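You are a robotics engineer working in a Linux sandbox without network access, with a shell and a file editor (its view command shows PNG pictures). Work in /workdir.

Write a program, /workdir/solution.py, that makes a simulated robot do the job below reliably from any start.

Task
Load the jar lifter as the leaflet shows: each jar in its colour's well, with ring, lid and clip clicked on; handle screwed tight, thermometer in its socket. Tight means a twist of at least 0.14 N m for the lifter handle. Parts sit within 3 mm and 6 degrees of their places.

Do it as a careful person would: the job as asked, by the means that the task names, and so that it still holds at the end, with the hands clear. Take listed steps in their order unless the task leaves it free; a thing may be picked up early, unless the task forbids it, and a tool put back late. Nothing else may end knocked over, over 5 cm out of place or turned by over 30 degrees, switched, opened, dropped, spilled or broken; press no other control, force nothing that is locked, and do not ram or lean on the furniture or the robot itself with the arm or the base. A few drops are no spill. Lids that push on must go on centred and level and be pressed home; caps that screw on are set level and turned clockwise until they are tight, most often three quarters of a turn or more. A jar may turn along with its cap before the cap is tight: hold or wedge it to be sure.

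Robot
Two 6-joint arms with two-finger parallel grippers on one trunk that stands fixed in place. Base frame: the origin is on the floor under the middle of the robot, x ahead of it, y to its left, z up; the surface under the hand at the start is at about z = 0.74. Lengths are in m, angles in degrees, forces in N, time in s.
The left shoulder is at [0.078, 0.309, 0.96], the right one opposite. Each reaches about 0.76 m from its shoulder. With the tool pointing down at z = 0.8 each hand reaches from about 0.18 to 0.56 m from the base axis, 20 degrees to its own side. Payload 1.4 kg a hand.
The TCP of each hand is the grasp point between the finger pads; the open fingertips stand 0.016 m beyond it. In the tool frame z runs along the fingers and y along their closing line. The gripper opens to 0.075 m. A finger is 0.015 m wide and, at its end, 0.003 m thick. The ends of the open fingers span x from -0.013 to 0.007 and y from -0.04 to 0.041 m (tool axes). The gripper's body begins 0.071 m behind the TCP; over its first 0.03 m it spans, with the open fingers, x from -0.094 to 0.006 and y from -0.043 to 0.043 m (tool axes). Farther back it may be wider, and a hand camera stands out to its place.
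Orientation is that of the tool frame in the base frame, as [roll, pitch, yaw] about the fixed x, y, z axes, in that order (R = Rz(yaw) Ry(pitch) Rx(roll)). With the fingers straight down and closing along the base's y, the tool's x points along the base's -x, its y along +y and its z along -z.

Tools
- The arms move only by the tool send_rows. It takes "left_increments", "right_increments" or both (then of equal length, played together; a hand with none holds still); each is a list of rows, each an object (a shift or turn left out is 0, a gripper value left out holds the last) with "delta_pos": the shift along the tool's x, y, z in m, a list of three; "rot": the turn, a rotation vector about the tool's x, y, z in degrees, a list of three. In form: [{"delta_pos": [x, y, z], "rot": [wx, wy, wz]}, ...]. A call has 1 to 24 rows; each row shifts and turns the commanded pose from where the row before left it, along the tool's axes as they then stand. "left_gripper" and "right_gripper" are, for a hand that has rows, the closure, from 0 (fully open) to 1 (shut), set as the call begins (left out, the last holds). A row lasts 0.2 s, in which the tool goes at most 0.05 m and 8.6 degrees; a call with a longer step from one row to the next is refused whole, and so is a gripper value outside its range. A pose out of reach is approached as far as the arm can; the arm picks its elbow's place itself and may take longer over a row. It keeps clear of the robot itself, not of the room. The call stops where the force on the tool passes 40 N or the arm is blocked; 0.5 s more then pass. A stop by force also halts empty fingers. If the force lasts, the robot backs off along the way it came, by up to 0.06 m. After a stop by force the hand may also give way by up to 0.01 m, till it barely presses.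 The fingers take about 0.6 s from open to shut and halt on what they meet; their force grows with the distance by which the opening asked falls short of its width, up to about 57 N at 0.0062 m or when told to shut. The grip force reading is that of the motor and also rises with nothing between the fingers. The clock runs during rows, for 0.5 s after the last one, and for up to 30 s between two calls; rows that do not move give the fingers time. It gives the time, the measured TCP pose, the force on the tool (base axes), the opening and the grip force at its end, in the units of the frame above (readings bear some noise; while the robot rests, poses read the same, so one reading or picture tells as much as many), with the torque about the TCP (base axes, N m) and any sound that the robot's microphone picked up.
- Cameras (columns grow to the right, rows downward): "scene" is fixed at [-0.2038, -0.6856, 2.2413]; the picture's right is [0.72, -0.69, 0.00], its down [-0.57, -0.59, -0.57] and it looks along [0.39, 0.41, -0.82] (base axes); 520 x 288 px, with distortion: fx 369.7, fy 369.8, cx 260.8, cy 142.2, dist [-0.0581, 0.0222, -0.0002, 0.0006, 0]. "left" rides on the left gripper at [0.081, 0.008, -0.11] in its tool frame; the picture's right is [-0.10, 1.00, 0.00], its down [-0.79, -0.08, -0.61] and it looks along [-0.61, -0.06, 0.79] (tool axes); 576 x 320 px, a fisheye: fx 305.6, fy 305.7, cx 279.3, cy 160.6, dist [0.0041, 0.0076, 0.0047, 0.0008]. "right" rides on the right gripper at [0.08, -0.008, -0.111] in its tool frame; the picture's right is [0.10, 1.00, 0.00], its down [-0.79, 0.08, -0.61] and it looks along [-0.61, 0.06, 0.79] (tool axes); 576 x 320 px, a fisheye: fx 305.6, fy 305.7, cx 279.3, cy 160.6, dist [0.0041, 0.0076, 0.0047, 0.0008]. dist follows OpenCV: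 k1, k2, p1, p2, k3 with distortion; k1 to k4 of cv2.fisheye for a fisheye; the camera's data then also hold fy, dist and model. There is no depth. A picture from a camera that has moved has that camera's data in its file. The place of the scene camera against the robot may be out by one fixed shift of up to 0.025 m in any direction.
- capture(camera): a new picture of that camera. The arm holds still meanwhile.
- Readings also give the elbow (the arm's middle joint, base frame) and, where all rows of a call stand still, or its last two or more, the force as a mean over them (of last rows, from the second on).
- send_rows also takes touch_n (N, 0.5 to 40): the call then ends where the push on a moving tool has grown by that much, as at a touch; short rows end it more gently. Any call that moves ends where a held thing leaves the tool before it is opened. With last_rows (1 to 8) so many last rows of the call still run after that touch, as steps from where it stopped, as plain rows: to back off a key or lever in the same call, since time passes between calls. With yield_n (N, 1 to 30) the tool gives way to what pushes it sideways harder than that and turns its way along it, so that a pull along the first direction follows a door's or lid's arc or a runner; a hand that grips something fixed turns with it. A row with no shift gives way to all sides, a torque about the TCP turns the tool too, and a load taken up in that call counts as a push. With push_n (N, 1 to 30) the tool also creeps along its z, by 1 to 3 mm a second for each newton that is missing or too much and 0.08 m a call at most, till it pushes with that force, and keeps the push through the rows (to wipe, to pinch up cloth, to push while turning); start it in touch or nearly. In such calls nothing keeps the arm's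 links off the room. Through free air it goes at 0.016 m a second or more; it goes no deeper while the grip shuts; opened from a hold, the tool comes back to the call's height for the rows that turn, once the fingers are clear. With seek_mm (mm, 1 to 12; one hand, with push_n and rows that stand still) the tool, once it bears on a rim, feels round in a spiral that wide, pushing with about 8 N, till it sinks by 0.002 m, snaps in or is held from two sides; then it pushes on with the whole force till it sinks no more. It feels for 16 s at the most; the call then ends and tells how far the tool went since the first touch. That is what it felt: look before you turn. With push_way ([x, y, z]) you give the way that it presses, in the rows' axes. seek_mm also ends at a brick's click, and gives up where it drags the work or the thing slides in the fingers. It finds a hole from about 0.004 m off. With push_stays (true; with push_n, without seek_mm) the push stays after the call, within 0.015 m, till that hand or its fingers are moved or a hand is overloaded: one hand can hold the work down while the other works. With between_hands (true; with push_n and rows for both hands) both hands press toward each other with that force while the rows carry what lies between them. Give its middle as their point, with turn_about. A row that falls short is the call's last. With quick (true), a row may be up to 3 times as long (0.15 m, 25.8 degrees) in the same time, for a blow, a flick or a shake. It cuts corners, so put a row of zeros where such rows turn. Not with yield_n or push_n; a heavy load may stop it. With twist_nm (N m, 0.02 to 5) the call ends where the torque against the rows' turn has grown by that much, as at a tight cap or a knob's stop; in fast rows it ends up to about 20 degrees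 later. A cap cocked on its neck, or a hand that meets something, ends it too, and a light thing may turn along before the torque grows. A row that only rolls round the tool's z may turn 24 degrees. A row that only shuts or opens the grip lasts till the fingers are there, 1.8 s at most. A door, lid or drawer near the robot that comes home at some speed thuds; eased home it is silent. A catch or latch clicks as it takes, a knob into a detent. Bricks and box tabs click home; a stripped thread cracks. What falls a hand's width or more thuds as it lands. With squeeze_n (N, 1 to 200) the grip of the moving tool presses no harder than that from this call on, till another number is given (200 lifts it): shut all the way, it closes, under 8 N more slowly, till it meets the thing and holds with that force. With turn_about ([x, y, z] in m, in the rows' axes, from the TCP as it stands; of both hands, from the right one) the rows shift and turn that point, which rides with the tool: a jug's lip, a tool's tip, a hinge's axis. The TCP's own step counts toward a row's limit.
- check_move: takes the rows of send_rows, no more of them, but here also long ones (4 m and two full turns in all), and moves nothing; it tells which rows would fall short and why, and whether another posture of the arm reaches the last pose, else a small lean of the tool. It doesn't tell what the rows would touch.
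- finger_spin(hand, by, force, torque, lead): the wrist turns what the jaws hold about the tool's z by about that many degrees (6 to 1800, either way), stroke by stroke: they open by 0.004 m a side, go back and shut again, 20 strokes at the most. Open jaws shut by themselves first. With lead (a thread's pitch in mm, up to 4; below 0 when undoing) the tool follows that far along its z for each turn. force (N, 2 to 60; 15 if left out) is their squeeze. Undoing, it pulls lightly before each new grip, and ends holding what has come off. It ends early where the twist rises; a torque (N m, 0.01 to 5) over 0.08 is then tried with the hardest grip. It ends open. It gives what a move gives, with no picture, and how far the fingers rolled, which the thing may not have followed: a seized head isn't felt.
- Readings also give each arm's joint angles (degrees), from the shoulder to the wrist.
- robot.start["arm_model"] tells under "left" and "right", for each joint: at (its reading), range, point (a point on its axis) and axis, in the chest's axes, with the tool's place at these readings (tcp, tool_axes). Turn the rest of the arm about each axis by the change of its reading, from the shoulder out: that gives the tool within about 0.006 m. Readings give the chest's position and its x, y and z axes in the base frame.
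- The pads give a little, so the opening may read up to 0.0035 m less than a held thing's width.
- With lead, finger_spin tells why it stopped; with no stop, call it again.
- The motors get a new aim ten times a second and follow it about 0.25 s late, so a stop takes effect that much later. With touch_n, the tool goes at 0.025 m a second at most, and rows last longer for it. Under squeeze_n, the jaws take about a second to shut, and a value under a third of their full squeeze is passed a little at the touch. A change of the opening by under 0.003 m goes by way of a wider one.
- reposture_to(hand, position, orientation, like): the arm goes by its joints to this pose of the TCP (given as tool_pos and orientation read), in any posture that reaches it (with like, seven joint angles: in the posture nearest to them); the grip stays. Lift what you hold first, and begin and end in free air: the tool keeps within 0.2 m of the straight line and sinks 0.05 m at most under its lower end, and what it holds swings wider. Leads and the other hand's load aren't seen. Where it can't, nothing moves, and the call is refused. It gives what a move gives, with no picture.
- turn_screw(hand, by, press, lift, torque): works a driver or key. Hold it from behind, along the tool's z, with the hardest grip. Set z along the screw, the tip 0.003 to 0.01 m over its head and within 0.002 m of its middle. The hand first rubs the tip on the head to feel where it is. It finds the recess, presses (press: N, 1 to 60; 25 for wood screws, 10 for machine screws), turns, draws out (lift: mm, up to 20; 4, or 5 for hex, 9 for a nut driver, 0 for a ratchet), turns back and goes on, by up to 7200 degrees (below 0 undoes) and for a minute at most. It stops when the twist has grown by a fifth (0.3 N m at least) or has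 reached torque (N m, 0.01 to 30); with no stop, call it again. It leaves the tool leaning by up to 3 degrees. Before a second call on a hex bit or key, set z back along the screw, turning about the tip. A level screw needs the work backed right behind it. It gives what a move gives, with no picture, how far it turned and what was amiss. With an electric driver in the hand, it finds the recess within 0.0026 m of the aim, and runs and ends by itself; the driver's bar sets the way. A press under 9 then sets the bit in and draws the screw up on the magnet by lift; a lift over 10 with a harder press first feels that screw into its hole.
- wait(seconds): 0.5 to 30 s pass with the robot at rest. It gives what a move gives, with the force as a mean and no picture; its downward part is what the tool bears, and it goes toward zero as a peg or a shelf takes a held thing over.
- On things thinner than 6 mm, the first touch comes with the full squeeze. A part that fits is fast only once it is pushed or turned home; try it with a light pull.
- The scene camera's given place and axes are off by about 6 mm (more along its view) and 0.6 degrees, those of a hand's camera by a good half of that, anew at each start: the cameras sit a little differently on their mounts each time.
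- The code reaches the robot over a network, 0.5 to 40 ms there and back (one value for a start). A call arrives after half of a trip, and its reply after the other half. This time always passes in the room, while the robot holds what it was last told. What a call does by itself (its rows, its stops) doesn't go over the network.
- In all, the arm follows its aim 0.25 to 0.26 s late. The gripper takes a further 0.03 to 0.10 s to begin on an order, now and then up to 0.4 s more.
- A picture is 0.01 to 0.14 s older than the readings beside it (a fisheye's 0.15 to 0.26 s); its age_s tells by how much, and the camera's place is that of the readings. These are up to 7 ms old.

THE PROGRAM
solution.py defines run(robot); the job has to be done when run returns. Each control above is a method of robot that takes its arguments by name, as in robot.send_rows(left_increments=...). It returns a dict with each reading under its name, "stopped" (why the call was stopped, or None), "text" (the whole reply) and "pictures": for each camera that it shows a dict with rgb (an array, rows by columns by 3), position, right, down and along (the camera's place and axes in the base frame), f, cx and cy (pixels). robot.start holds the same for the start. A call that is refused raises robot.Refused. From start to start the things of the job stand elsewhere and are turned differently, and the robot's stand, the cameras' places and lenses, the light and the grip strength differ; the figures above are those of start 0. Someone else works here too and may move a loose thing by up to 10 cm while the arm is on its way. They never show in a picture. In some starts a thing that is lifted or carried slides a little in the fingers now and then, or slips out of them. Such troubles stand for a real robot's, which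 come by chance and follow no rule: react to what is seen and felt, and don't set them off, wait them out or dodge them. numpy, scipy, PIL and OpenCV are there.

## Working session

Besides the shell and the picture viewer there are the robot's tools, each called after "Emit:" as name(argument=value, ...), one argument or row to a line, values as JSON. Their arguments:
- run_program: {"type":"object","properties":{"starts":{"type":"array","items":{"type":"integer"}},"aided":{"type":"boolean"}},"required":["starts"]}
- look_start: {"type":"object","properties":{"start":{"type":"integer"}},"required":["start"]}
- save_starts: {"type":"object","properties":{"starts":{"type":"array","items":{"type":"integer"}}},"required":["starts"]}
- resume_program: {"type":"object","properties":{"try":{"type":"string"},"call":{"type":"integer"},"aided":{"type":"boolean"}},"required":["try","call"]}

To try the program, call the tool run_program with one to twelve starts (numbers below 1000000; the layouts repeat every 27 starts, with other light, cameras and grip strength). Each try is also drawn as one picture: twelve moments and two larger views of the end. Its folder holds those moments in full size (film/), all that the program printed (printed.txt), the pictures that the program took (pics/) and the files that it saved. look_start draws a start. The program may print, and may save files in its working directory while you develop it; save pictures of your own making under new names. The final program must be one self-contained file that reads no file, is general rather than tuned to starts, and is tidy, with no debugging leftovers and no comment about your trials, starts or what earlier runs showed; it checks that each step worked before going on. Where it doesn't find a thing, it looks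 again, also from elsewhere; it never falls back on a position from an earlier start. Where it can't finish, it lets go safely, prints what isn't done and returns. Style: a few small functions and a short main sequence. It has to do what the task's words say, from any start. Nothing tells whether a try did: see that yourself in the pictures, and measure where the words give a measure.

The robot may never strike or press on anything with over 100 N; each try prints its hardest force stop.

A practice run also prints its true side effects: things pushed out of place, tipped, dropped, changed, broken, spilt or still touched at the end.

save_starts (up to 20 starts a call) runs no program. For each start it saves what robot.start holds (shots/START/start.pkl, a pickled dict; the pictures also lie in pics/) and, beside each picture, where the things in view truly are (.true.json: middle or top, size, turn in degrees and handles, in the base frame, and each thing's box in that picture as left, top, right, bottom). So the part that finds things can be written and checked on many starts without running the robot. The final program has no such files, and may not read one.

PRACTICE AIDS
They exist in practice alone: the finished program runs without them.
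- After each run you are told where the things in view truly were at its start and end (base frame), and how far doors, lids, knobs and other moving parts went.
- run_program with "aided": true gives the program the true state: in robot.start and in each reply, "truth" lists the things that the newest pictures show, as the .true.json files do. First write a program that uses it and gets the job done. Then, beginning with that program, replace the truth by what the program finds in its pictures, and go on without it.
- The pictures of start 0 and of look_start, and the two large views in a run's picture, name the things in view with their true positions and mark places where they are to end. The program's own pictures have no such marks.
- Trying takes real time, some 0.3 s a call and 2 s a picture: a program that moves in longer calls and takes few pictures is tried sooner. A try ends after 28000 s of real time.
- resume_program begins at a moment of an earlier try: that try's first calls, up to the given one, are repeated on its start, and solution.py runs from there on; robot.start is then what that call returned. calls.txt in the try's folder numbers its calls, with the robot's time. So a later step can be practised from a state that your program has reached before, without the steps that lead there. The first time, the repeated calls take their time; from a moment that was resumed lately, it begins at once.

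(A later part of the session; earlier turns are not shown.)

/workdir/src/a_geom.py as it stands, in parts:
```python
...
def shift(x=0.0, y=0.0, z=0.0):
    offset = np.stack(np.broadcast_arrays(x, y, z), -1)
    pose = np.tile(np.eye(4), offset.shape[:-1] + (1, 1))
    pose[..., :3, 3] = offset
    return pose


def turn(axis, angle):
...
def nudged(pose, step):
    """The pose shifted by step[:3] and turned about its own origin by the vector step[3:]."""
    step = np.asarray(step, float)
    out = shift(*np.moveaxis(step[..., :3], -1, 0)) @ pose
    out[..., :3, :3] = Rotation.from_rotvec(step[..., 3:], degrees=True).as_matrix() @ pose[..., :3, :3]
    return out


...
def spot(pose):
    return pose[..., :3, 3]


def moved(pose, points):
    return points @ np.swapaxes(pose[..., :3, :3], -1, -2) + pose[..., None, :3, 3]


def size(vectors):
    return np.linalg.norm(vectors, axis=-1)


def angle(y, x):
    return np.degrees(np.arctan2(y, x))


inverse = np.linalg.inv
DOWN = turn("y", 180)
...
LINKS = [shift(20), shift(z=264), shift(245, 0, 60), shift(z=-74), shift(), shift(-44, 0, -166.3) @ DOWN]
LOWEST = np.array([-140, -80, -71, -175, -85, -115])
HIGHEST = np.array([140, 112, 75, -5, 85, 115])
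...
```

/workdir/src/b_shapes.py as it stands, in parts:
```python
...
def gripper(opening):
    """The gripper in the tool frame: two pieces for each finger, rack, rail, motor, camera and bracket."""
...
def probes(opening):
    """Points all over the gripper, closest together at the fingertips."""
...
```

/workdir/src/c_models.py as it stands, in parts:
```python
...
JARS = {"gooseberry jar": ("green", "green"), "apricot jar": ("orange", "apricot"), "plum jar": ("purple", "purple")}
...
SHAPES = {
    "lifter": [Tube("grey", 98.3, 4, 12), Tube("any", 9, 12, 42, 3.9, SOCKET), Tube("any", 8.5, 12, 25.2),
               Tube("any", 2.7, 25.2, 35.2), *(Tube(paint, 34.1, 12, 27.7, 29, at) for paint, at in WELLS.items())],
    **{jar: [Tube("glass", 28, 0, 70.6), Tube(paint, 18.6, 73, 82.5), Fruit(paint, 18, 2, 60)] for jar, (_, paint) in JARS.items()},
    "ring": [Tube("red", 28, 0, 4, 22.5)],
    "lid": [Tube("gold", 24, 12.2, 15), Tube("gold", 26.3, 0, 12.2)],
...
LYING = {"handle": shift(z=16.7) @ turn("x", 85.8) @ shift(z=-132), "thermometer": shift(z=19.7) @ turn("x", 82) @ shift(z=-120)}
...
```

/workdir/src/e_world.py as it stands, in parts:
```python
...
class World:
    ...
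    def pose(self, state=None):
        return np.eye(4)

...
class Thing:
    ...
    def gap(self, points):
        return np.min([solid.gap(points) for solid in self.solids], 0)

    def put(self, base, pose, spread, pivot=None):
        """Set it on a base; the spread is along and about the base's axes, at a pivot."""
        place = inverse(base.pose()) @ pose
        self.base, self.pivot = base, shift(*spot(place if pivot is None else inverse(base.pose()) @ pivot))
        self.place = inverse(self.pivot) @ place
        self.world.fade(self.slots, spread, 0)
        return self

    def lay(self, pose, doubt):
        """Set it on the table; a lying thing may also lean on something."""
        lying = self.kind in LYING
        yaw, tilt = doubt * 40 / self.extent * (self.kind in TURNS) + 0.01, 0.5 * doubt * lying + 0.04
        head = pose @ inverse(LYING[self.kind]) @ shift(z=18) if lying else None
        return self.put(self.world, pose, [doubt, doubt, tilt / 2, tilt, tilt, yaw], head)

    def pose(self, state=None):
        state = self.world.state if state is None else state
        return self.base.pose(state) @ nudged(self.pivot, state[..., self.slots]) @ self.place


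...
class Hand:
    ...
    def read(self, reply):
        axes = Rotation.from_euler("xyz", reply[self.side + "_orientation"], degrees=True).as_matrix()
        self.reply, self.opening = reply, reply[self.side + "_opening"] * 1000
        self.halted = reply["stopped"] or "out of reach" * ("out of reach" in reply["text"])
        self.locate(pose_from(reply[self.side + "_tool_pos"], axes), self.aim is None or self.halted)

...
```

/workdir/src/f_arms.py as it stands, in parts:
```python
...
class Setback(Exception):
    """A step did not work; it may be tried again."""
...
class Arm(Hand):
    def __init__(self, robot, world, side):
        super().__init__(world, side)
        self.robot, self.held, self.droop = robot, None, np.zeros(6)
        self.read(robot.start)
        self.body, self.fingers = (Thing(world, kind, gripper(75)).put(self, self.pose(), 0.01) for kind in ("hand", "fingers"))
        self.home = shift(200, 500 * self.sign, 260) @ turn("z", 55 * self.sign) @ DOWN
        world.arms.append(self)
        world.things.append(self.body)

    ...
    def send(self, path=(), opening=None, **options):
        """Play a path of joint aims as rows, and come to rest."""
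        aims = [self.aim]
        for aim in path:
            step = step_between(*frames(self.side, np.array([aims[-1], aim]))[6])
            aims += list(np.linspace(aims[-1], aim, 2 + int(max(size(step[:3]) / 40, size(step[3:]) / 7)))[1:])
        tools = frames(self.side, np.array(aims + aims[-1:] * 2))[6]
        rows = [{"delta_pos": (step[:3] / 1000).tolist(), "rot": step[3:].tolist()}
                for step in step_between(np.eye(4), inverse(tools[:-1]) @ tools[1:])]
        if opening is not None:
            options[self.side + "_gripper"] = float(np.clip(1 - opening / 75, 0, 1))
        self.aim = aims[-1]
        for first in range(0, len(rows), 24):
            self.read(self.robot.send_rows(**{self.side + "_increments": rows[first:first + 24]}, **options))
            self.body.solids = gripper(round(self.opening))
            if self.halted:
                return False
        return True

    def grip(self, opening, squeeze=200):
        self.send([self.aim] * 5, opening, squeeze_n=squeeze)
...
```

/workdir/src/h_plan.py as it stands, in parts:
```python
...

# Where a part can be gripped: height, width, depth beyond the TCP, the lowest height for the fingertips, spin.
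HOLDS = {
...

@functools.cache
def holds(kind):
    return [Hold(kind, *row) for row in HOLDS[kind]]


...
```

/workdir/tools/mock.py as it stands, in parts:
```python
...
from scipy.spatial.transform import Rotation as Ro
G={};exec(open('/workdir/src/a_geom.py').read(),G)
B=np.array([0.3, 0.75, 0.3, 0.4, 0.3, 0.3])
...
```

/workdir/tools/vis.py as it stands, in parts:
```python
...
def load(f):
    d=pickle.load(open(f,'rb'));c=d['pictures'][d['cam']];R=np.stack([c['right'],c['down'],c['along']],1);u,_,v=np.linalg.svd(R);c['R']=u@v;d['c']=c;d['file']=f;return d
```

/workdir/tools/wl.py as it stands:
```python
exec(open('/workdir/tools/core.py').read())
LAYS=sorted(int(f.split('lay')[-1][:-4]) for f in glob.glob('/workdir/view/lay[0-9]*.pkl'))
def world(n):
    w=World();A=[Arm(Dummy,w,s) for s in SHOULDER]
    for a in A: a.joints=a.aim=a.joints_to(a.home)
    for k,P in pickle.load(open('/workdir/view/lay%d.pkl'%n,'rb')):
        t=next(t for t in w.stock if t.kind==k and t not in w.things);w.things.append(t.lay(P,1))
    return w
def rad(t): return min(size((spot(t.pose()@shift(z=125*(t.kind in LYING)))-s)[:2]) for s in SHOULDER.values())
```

View /workdir/view/b.png

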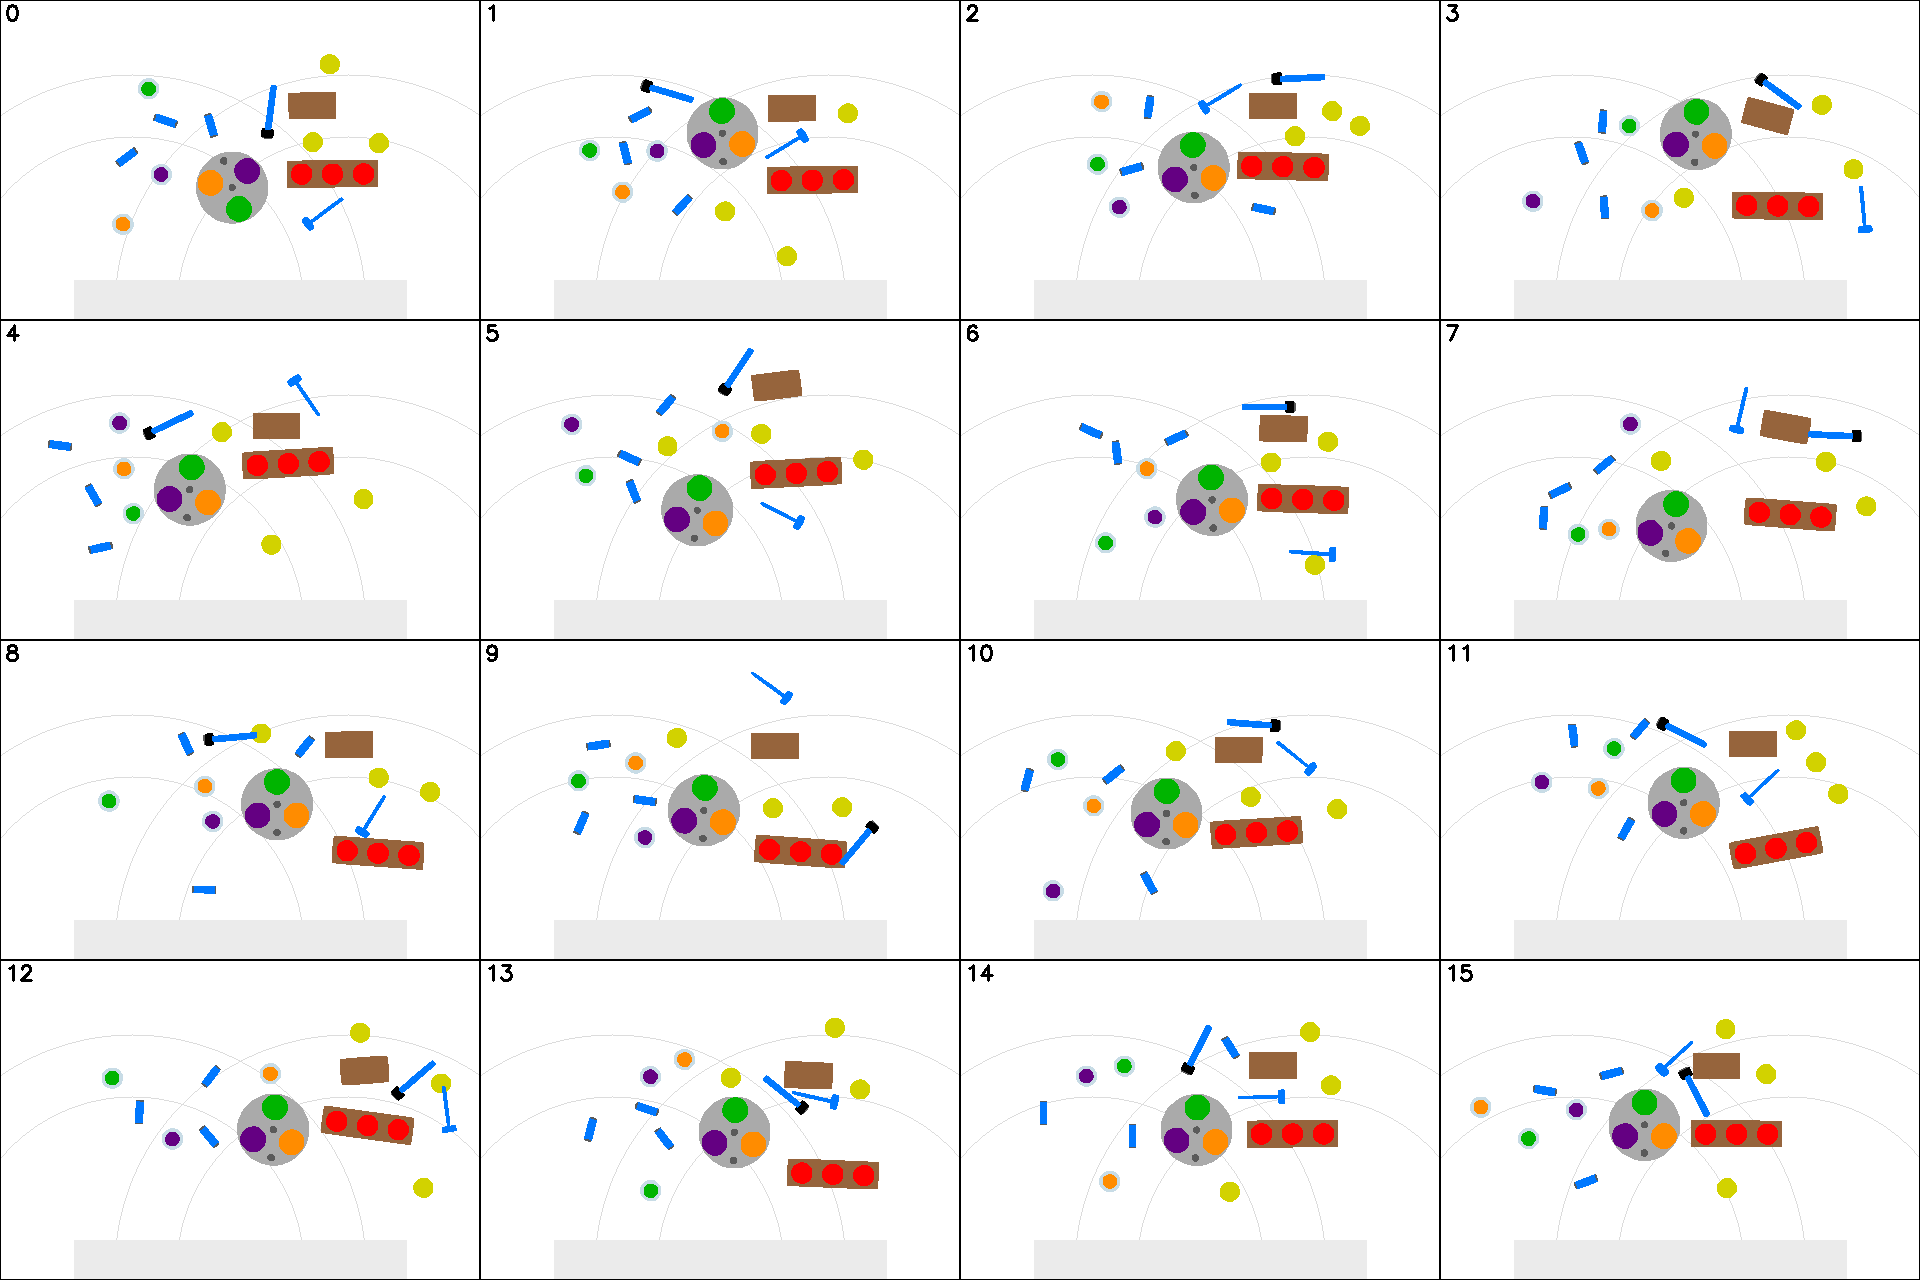

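View /workdir/view/a.png

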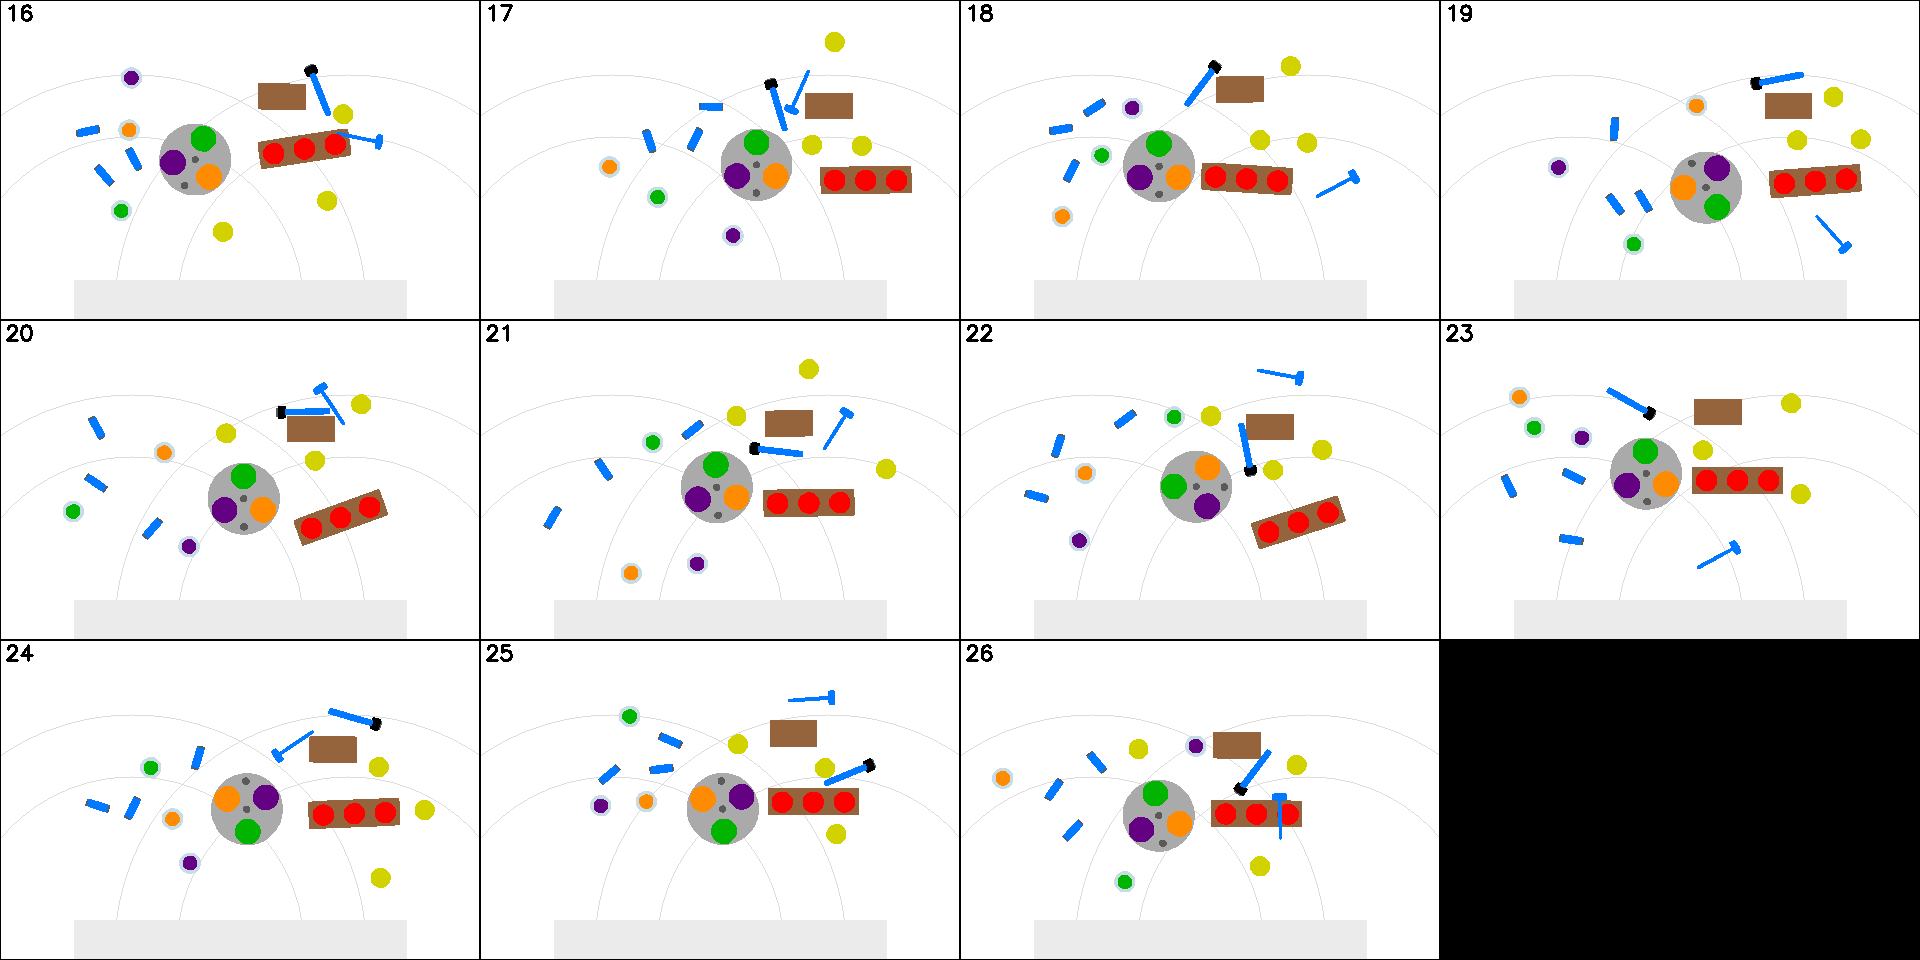

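```bash
cd /workdir && python3 - <<'EOF'
import pickle,glob
seen=set()
for f in sorted(glob.glob('runs/01[4-9]*/log.pkl')):
    for n,kw,r in pickle.load(open(f,'rb')):
        for l in r['text'].split('\n'):
            if 'heard' in l or 'sound' in l:
                if l[:40] not in seen: seen.add(l[:40]);print(f,n,l,[k for k in r if not k.startswith(('left','right'))])
        if r['stopped'] and r['stopped'][:30] not in seen: seen.add(r['stopped'][:30]);print(f,n,'STOP',r['stopped'])
EOF
grep -h -E "STROKE|UP|RELEASED|DOWN" runs/019_start8/log.txt | head -40
```

```text
runs/016_start44/log.pkl 57 STOP stopped in row 6 (right hand): the force on the tool passed its limit at 40 N (the readings are from after the stop); the commanded pose is now the measured one
runs/016_start48/log.pkl 58 STOP stopped in row 4 (right hand): the arm was blocked (hand on something outside); the commanded pose is now the measured one
runs/016_start48/log.pkl 59 STOP stopped in row 9 (right hand): the arm was blocked (hand on something outside); the commanded pose is now the measured one
runs/019_start10/log.pkl 82 STOP stopped in row 11 (right hand): the force on the tool passed its limit at 40 N (the readings are from after the stop); the commanded pose is now the measured one
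[137] DOWN [0.0 0.0] [0.4 -0.2 8.2 0.8 0.1 -1.4] [-0.2 0.4 0.0] [-1.0 3.0 0.0]
[138] DOWN seen [0.3 -0.5 8.3 0.7 0.1 -1.4]
[174] DOWN [0.0 0.0] [-0.8 -0.9 8.7 0.6 0.3 -1.4] [-0.2 0.2 -0.2] [3.0 2.0 6.0]
[175] DOWN seen [-0.6 -1.2 9.3 0.5 0.2 -1.4]
[223] DOWN [-0.0 -1.3] [0.2 -1.8 10.4 0.4 0.4 -43.4] [-0.7 0.6 -0.5] [3.0 1.0 -1.0]
[224] DOWN seen [0.2 -1.9 10.7 0.4 0.3 -43.4]
[266] DOWN [0.9 0.9] [1.4 -0.9 10.0 1.1 1.4 -40.1] [-2.4 1.6 0.1] [2.0 -4.0 1.0]
[267] DOWN seen [2.3 -0.9 11.0 1.0 1.3 -40.1]
[309] DOWN [-1.3 0.0] [-1.7 -3.1 10.7 1.0 2.4 -38.2] [-2.3 1.7 0.4] [3.0 5.0 -1.0]
[310] DOWN seen [-0.7 -2.9 11.5 1.0 2.3 -38.1]
[358] DOWN [0.9 -0.9] [-0.1 -2.7 6.8 1.4 0.7 -42.0] [-2.7 2.4 -0.6] [-32.0 -24.0 2.0]
[359] DOWN seen [1.3 -2.8 7.4 1.4 0.5 -41.9]
[401] DOWN [0.0 1.3] [0.8 0.1 10.5 1.8 1.7 -38.1] [-1.6 1.8 1.3] [8.0 7.0 -3.0]
[402] DOWN seen [1.8 -0.1 11.3 1.8 1.6 -38.0]
[444] DOWN [-0.9 -0.9] [0.6 0.3 10.6 2.8 1.4 -37.0] [0.8 -0.6 -0.2] [1.0 4.0 3.0]
[445] DOWN seen [-0.4 -0.5 10.5 2.7 1.5 -37.1]
[455] DOWN 0 [-0.1 5.0 5.8 0.1 0.2 -0.2] [-1.7 1.8 1.7] [15.0 16.0 -4.0]
[456] DOWN -6 [-0.3 4.1 5.7 0.0 0.2 -0.1] [-1.5 2.3 4.7] [31.0 22.0 -2.0]
[459] RELEASED [1.2 4.0 7.1 0.4 -0.3 0.0]
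[469] STROKE [0, 5, 5, 7, 6] [-3.4 2.1 -0.2] 14.30
[472] UP 6.76
[482] STROKE [2, 4, 6, 5, 0] [-2.9 1.6 0.1] 10.00
[485] UP 6.53
[494] STROKE [11, 3, 2, -2, 8] [-3.8 2.5 -0.0] 16.10
[497] UP 6.43
[507] STROKE [2, 2, 4, 6, 1] [-2.1 1.5 -0.1] 11.80
[510] UP 6.33
[519] STROKE [7, 0, 5, 1, 0] [-2.6 1.8 0.0] 10.50
[522] UP 6.26
[532] STROKE [5, 4, 3, 4, 4] [-1.5 0.8 0.1] 9.30
[535] UP 6.19
[547] STROKE [3, 5, 1, 3, 4] [-2.8 1.6 0.0] 10.30
[550] UP 6.13
[560] STROKE [7, 7, 5, 3, 6] [-2.9 1.8 -0.1] 15.50
[563] UP 6.09
[573] STROKE [2, 5, 1, 4, -1] [-2.6 1.2 0.1] 12.40
[576] UP 6.04
[585] STROKE [8, -2, -2, 5, 6] [-4.0 2.5 -0.2] 11.30
[588] UP 6.01
[596] STROKE [4, 6, 6, 2, 8] [-2.0 1.1 -1.1] 14.90
```

```bash
cd /workdir && grep -h -i "heard" runs/014*/log.txt runs/014*/printed.txt runs/01[5-9]*/log.txt 2>/dev/null | cut -c1-200 | head; python3 - <<'EOF'
import pickle
L=pickle.load(open('/workdir/runs/019_start8/log.pkl','rb'))
print(L[50][2]['text']);print(list(L[50][2]))
EOF
grep -h "!!" runs/01[4-9]*/log.txt runs/02*/log.txt | cut -d' ' -f2- | sed 's/[0-9]\+/N/g' | sort | uniq -c | sort -rn | cut -c1-330 | head -12
```

```text
time: 213.1
left_tool_pos: [0.6391, 0.0603, 0.7843]
left_orientation: [147.4, 37.6, 69.5]
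left_force: [-0.3, -0.1, -1.5]
left_mean force: [0.21, -0.33, -2.33]
left_torque: [-0.01, 0.01, -0.02]
left_opening: 0.0125
left_finger_force: 60.0
left_joint angles: [17.4, 64.4, 0.0, 61.0, 17.2, 57.1, -70.3]
left_elbow: [0.3061, 0.2231, 1.0741]
right_tool_pos: [0.1973, -0.5049, 0.9999]
right_orientation: [179.4, 1.7, 124.4]
right_force: [-0.6, 0.3, -0.4]
right_mean force: [-0.33, -0.32, -0.15]
right_torque: [-0.02, 0.0, 0.01]
right_opening: 0.0
right_finger_force: 45.9
right_joint angles: [-56.4, 2.5, 0.0, 97.2, 78.5, 89.4, -0.8]
right_elbow: [0.0781, -0.3261, 1.224]
left joints allow a turn about the tool's z of: [40.0, -80.0]
chest position: [0.0001, 0.0, 0.9601]
chest axes: [[1.0, 0.0, 0.0], [0.0, 1.0, 0.0], [0.0, 0.0, 1.0]]
['stopped', 'text', 'time', 'left_tool_pos', 'left_orientation', 'left_force', 'left_mean force', 'left_torque', 'left_opening', 'left_finger_force', 'left_joint angles', 'left_elbow', 'right_tool_pos', 'right_orientation', 'right_force', 'right_mean force', 'right_torque', 'right_opening', 'right_finger_force', 'right_joint angles', 'right_elbow', "left joints allow a turn about the tool's z of", 'chest position', 'chest axes']
     61  !! None ['stops so far: N, the hardest at N N']
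      4  !! stopped in row N (right hand): the arm was blocked (hand on something outside); the commanded pose is now the measured one ['stops so far: N', 'stopped in row N (right hand): the arm was blocked (hand on something outside); the commanded pose is now the measured one']
      2  !! stopped in row N (right hand): the force on the tool passed its limit at N N (the readings are from after the stop); the commanded pose is now the measured one ['stops so far: N, the hardest at N N', 'stopped in row N (right hand): the force on the tool passed its limit at N N (the readings are from after the stop); 
      2  !! None ['the left forearm leant on something, up to N N']
      2  !! None ['stops so far: N']
      2  !! None ['left hand out of reach, approached as far as the arm can: row N (row N: the arm would meet the other arm; short by N.N m and N.N degrees)']
      1  !! stopped (right hand): the arm was blocked (hand on something outside); the commanded pose is now the measured one ['stopped (right hand): the arm was blocked (hand on something outside); the commanded pose is now the measured one']
      1  !! None ['right hand out of reach, approached as far as the arm can: row N (row N: the arm would meet the other arm; short by N.N m and N.N degrees)']
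```

```bash
cd /workdir && ls runs/014_start2 | grep -v snap0 | head; grep -rh -i "snap\b" runs/014*/*.txt runs/014*/*/*.txt 2>/dev/null | cut -c1-220 | head -5; python3 - <<'EOF'
import pickle,glob
for f in glob.glob('/workdir/runs/01[34]*/log.pkl'):
    for n,kw,r in pickle.load(open(f,'rb')):
        if any('heard' in k for k in r) or 'snap' in r['text']: print(f,n,{k:v for k,v in r.items() if 'heard' in k},r['text'][-150:])
EOF
```

```text
calls.txt
film
film.png
log.pkl
log.txt
pics
printed.txt
solution.py
/workdir/runs/013_start2/log.pkl 219 {'heard': 'snap'} t the tool's z of: [170.0, -60.0]
chest position: [0.0001, 0.0001, 0.9601]
chest axes: [[1.0, 0.0, 0.0], [0.0, 1.0, 0.0], [0.0, 0.0, 1.0]]
heard: snap
```

```bash
cd /workdir && mkdir -p bak && cp -r src bak/src_022 && python3 - <<'EOF'
import re
def sub(f,a,b):
    s=open(f).read();assert s.count(a)==1,(f,a,s.count(a));open(f,'w').write(s.replace(a,b))
sub('src/a_geom.py','[-140, -80, -71,','[-140, -80, -64,')
sub('src/e_world.py','''        """Set it on a base; the spread is along and about the base's axes, at a pivot."""
        place = inverse(base.pose()) @ pose
        self.base, self.pivot = base, shift(*spot(place if pivot is None else inverse(base.pose()) @ pivot))
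''','''        """Set it on a base; the spread is along and about the axes of a pivot, or else of the base."""
        place = inverse(base.pose()) @ pose
        self.base, self.pivot = base, shift(*spot(place)) if pivot is None else inverse(base.pose()) @ pivot
''')
sub('src/e_world.py','[doubt, doubt, tilt / 2, tilt, tilt, yaw]','[doubt, doubt, tilt / 2, tilt, 0.04, yaw]')
sub('src/e_world.py','self.base.pose(state) @ nudged(self.pivot, state[..., self.slots]) @ self.place','self.base.pose(state) @ self.pivot @ nudged(np.eye(4), state[..., self.slots]) @ self.place')
sub('src/f_arms.py','''        """Play a path of joint aims as rows, and come to rest."""
''','''        """Play a path of joint aims as rows, and come to rest. A nearly straight elbow must move slowly, or it swings."""
''')
sub('src/f_arms.py','''            aims += list(np.linspace(aims[-1], aim, 2 + int(max(size(step[:3]) / 40, size(step[3:]) / 7)))[1:])
''','''            elbow = abs(aim[2] - aims[-1][2]) / max(0.5, ((aim[2] + aims[-1][2] + 152) / 56) ** 3)
            aims += list(np.linspace(aims[-1], aim, 2 + int(max(size(step[:3]) / 40, size(step[3:]) / 7, elbow)))[1:])
''')
sub('src/f_arms.py','''            self.body.solids = gripper(round(self.opening))
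            if self.halted:
''','''            self.body.solids = gripper(round(self.opening))
            self.heard += self.reply.get("heard", "")
            if self.held and self.opening < 1.5:
                raise Setback(f"the {self.held.kind} slipped out")
            if self.halted:
''')
sub('src/f_arms.py','self.robot, self.held, self.droop = robot, None, np.zeros(6)','self.robot, self.held, self.droop, self.heard = robot, None, np.zeros(6), ""')
EOF
cat > tools/sub.py <<'EOF'
def sub(f,a,b):
    f=f if '/' in f else __import__('glob').glob('/workdir/src/%s_*.py'%f)[0]
    s=open(f).read();assert s.count(a)==1,(f,a,s.count(a));open(f,'w').write(s.replace(a,b))
EOF
python3 - <<'EOF'
exec(open('/workdir/tools/sub.py').read())
s=open('/workdir/src/h_plan.py').read()
a=s.index('# Where a part can be gripped');b=s.index('@functools.cache')
s=s[:a]+'''# Where a part can be gripped: a frame whose y is the closing line, the width there, the depth beyond the TCP,
# the lowest height for the fingertips, and the costs of carrying and of fitting the part by that hold.
NEVER = np.inf
HOLDS = {
    **{jar: [(shift(z=58), 56, 4, 0, 0, 0)] for jar in JARS},
    "ring": [(shift(z=2.5), 56, 13, -1, 0, 0), (shift(z=2.5), 56, 13, 1.3, 1, 1)],
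    "lid": [(shift(z=8), 53, 11, 2.5, 0, 0)],
    "clip": [(shift(z=33), 15, 12, 27.5, 0, 0), (shift(z=33) @ turn("z", 90), 20, 12, 27.5, 0, 0.3)],
    "handle": [(shift(z=132), 32, 6, 0, 0.5, 0), (shift(z=139), 32, 10, 0, 1.5, NEVER),
               *((shift(z=z), 14, 11, 0, abs(z - 90) / 50, NEVER) for z in (95, 75, 55, 35)),
               *((shift(z=134) @ turn("x", a) @ shift(z=12), 24, 12, 0, 1.5, NEVER) for a in (-90, 90))],
    "thermometer": [(shift(z=120), 38, 6, 0, 0, 0),
                    *((shift(z=z), 6, 11, 0, (120 - z) / 50, NEVER) for z in (90, 72, 55)),
                    *((shift(z=119.6) @ turn("x", a) @ shift(z=12), 13, 10, 0, 1, NEVER) for a in (-90, 90))],
}


class Hold:
    """Tool poses, in a part's frame, that grip one place on it: by spin about the part's axis, and by lean."""

    def __init__(self, kind, frame, width, depth, floor, carrying, fitting):
        leans = np.arange(-140, 141, 7.0) if kind in LYING else np.arange(-10, 61, 5.0)
        tools = frame @ turn("y", -leans) @ DOWN @ shift(2, 0, -depth)
        tools = shift(z=(floor - moved(tools, probes(0)[:8])[..., 2].min(1)).clip(0)) @ tools
        self.width, self.opening = width, width + (10 if width < 15 else 13)
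        points = moved(tools, np.vstack([probes(width + 2), probes(self.opening)]))
        fits = np.min([solid.gap(points).min(1) for solid in SHAPES[kind]], 0) > 0.7
        self.spins, leans = turn("z", np.arange(0, 360, 180 if kind == "clip" else 6)), leans[fits]
        self.tools = self.spins[:, None] @ tools[fits]
        self.carrying = carrying + (leans / (400 if kind in LYING else 40)) ** 2
        self.fitting = fitting + (leans / 50) ** 2 + (leans < -10)


'''+s[b:]
open('/workdir/src/h_plan.py','w').write(s)
EOF
cd /workdir; cat > /tmp/t.py <<'EOF'
exec(open('/workdir/tools/wl.py').read())
for k in ['plum jar','ring','lid','clip','handle','thermometer']:
    for h,row in zip(holds(k),HOLDS[k]):
        T=inverse(row[0])@h.tools[0];print(k,h.width,spot(row[0]),angle(T[:,0,2],-T[:,2,2]).round().astype(int)[[0,-1]] if len(T) else None,len(T))
EOF
python3 /tmp/t.py
```

```text
plum jar 56 [ 0.0  0.0 58.0] [-10  60] 15
ring 56 [0.0 0.0 2.5] [-10  60] 15
ring 56 [0.0 0.0 2.5] [-10  60] 15
lid 53 [0.0 0.0 8.0] [-10  60] 15
clip 15 [ 0.0  0.0 33.0] [-10  60] 15
clip 20 [ 0.0  0.0 33.0] [-10  60] 15
handle 32 [  0.0   0.0 132.0] [-126  140] 39
handle 32 [  0.0   0.0 139.0] [-126  140] 39
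handle 14 [ 0.0  0.0 95.0] [-140  140] 23
handle 14 [ 0.0  0.0 75.0] [-140  140] 35
handle 14 [ 0.0  0.0 55.0] [-140  140] 31
handle 14 [ 0.0  0.0 35.0] [-140  140] 30
handle 24 [  0.0  12.0 134.0] [-14  14] 5
handle 24 [  0.0 -12.0 134.0] [-14  14] 5
thermometer 38 [  0.0   0.0 120.0] [-140  140] 41
thermometer 6 [ 0.0  0.0 90.0] [-140  140] 19
thermometer 6 [ 0.0  0.0 72.0] [-140  140] 34
thermometer 6 [ 0.0  0.0 55.0] [-140  140] 29
thermometer 13 [  0.0  12.0 119.6] [-112  119] 21
thermometer 13 [  0.0 -12.0 119.6] [-112  119] 21
```

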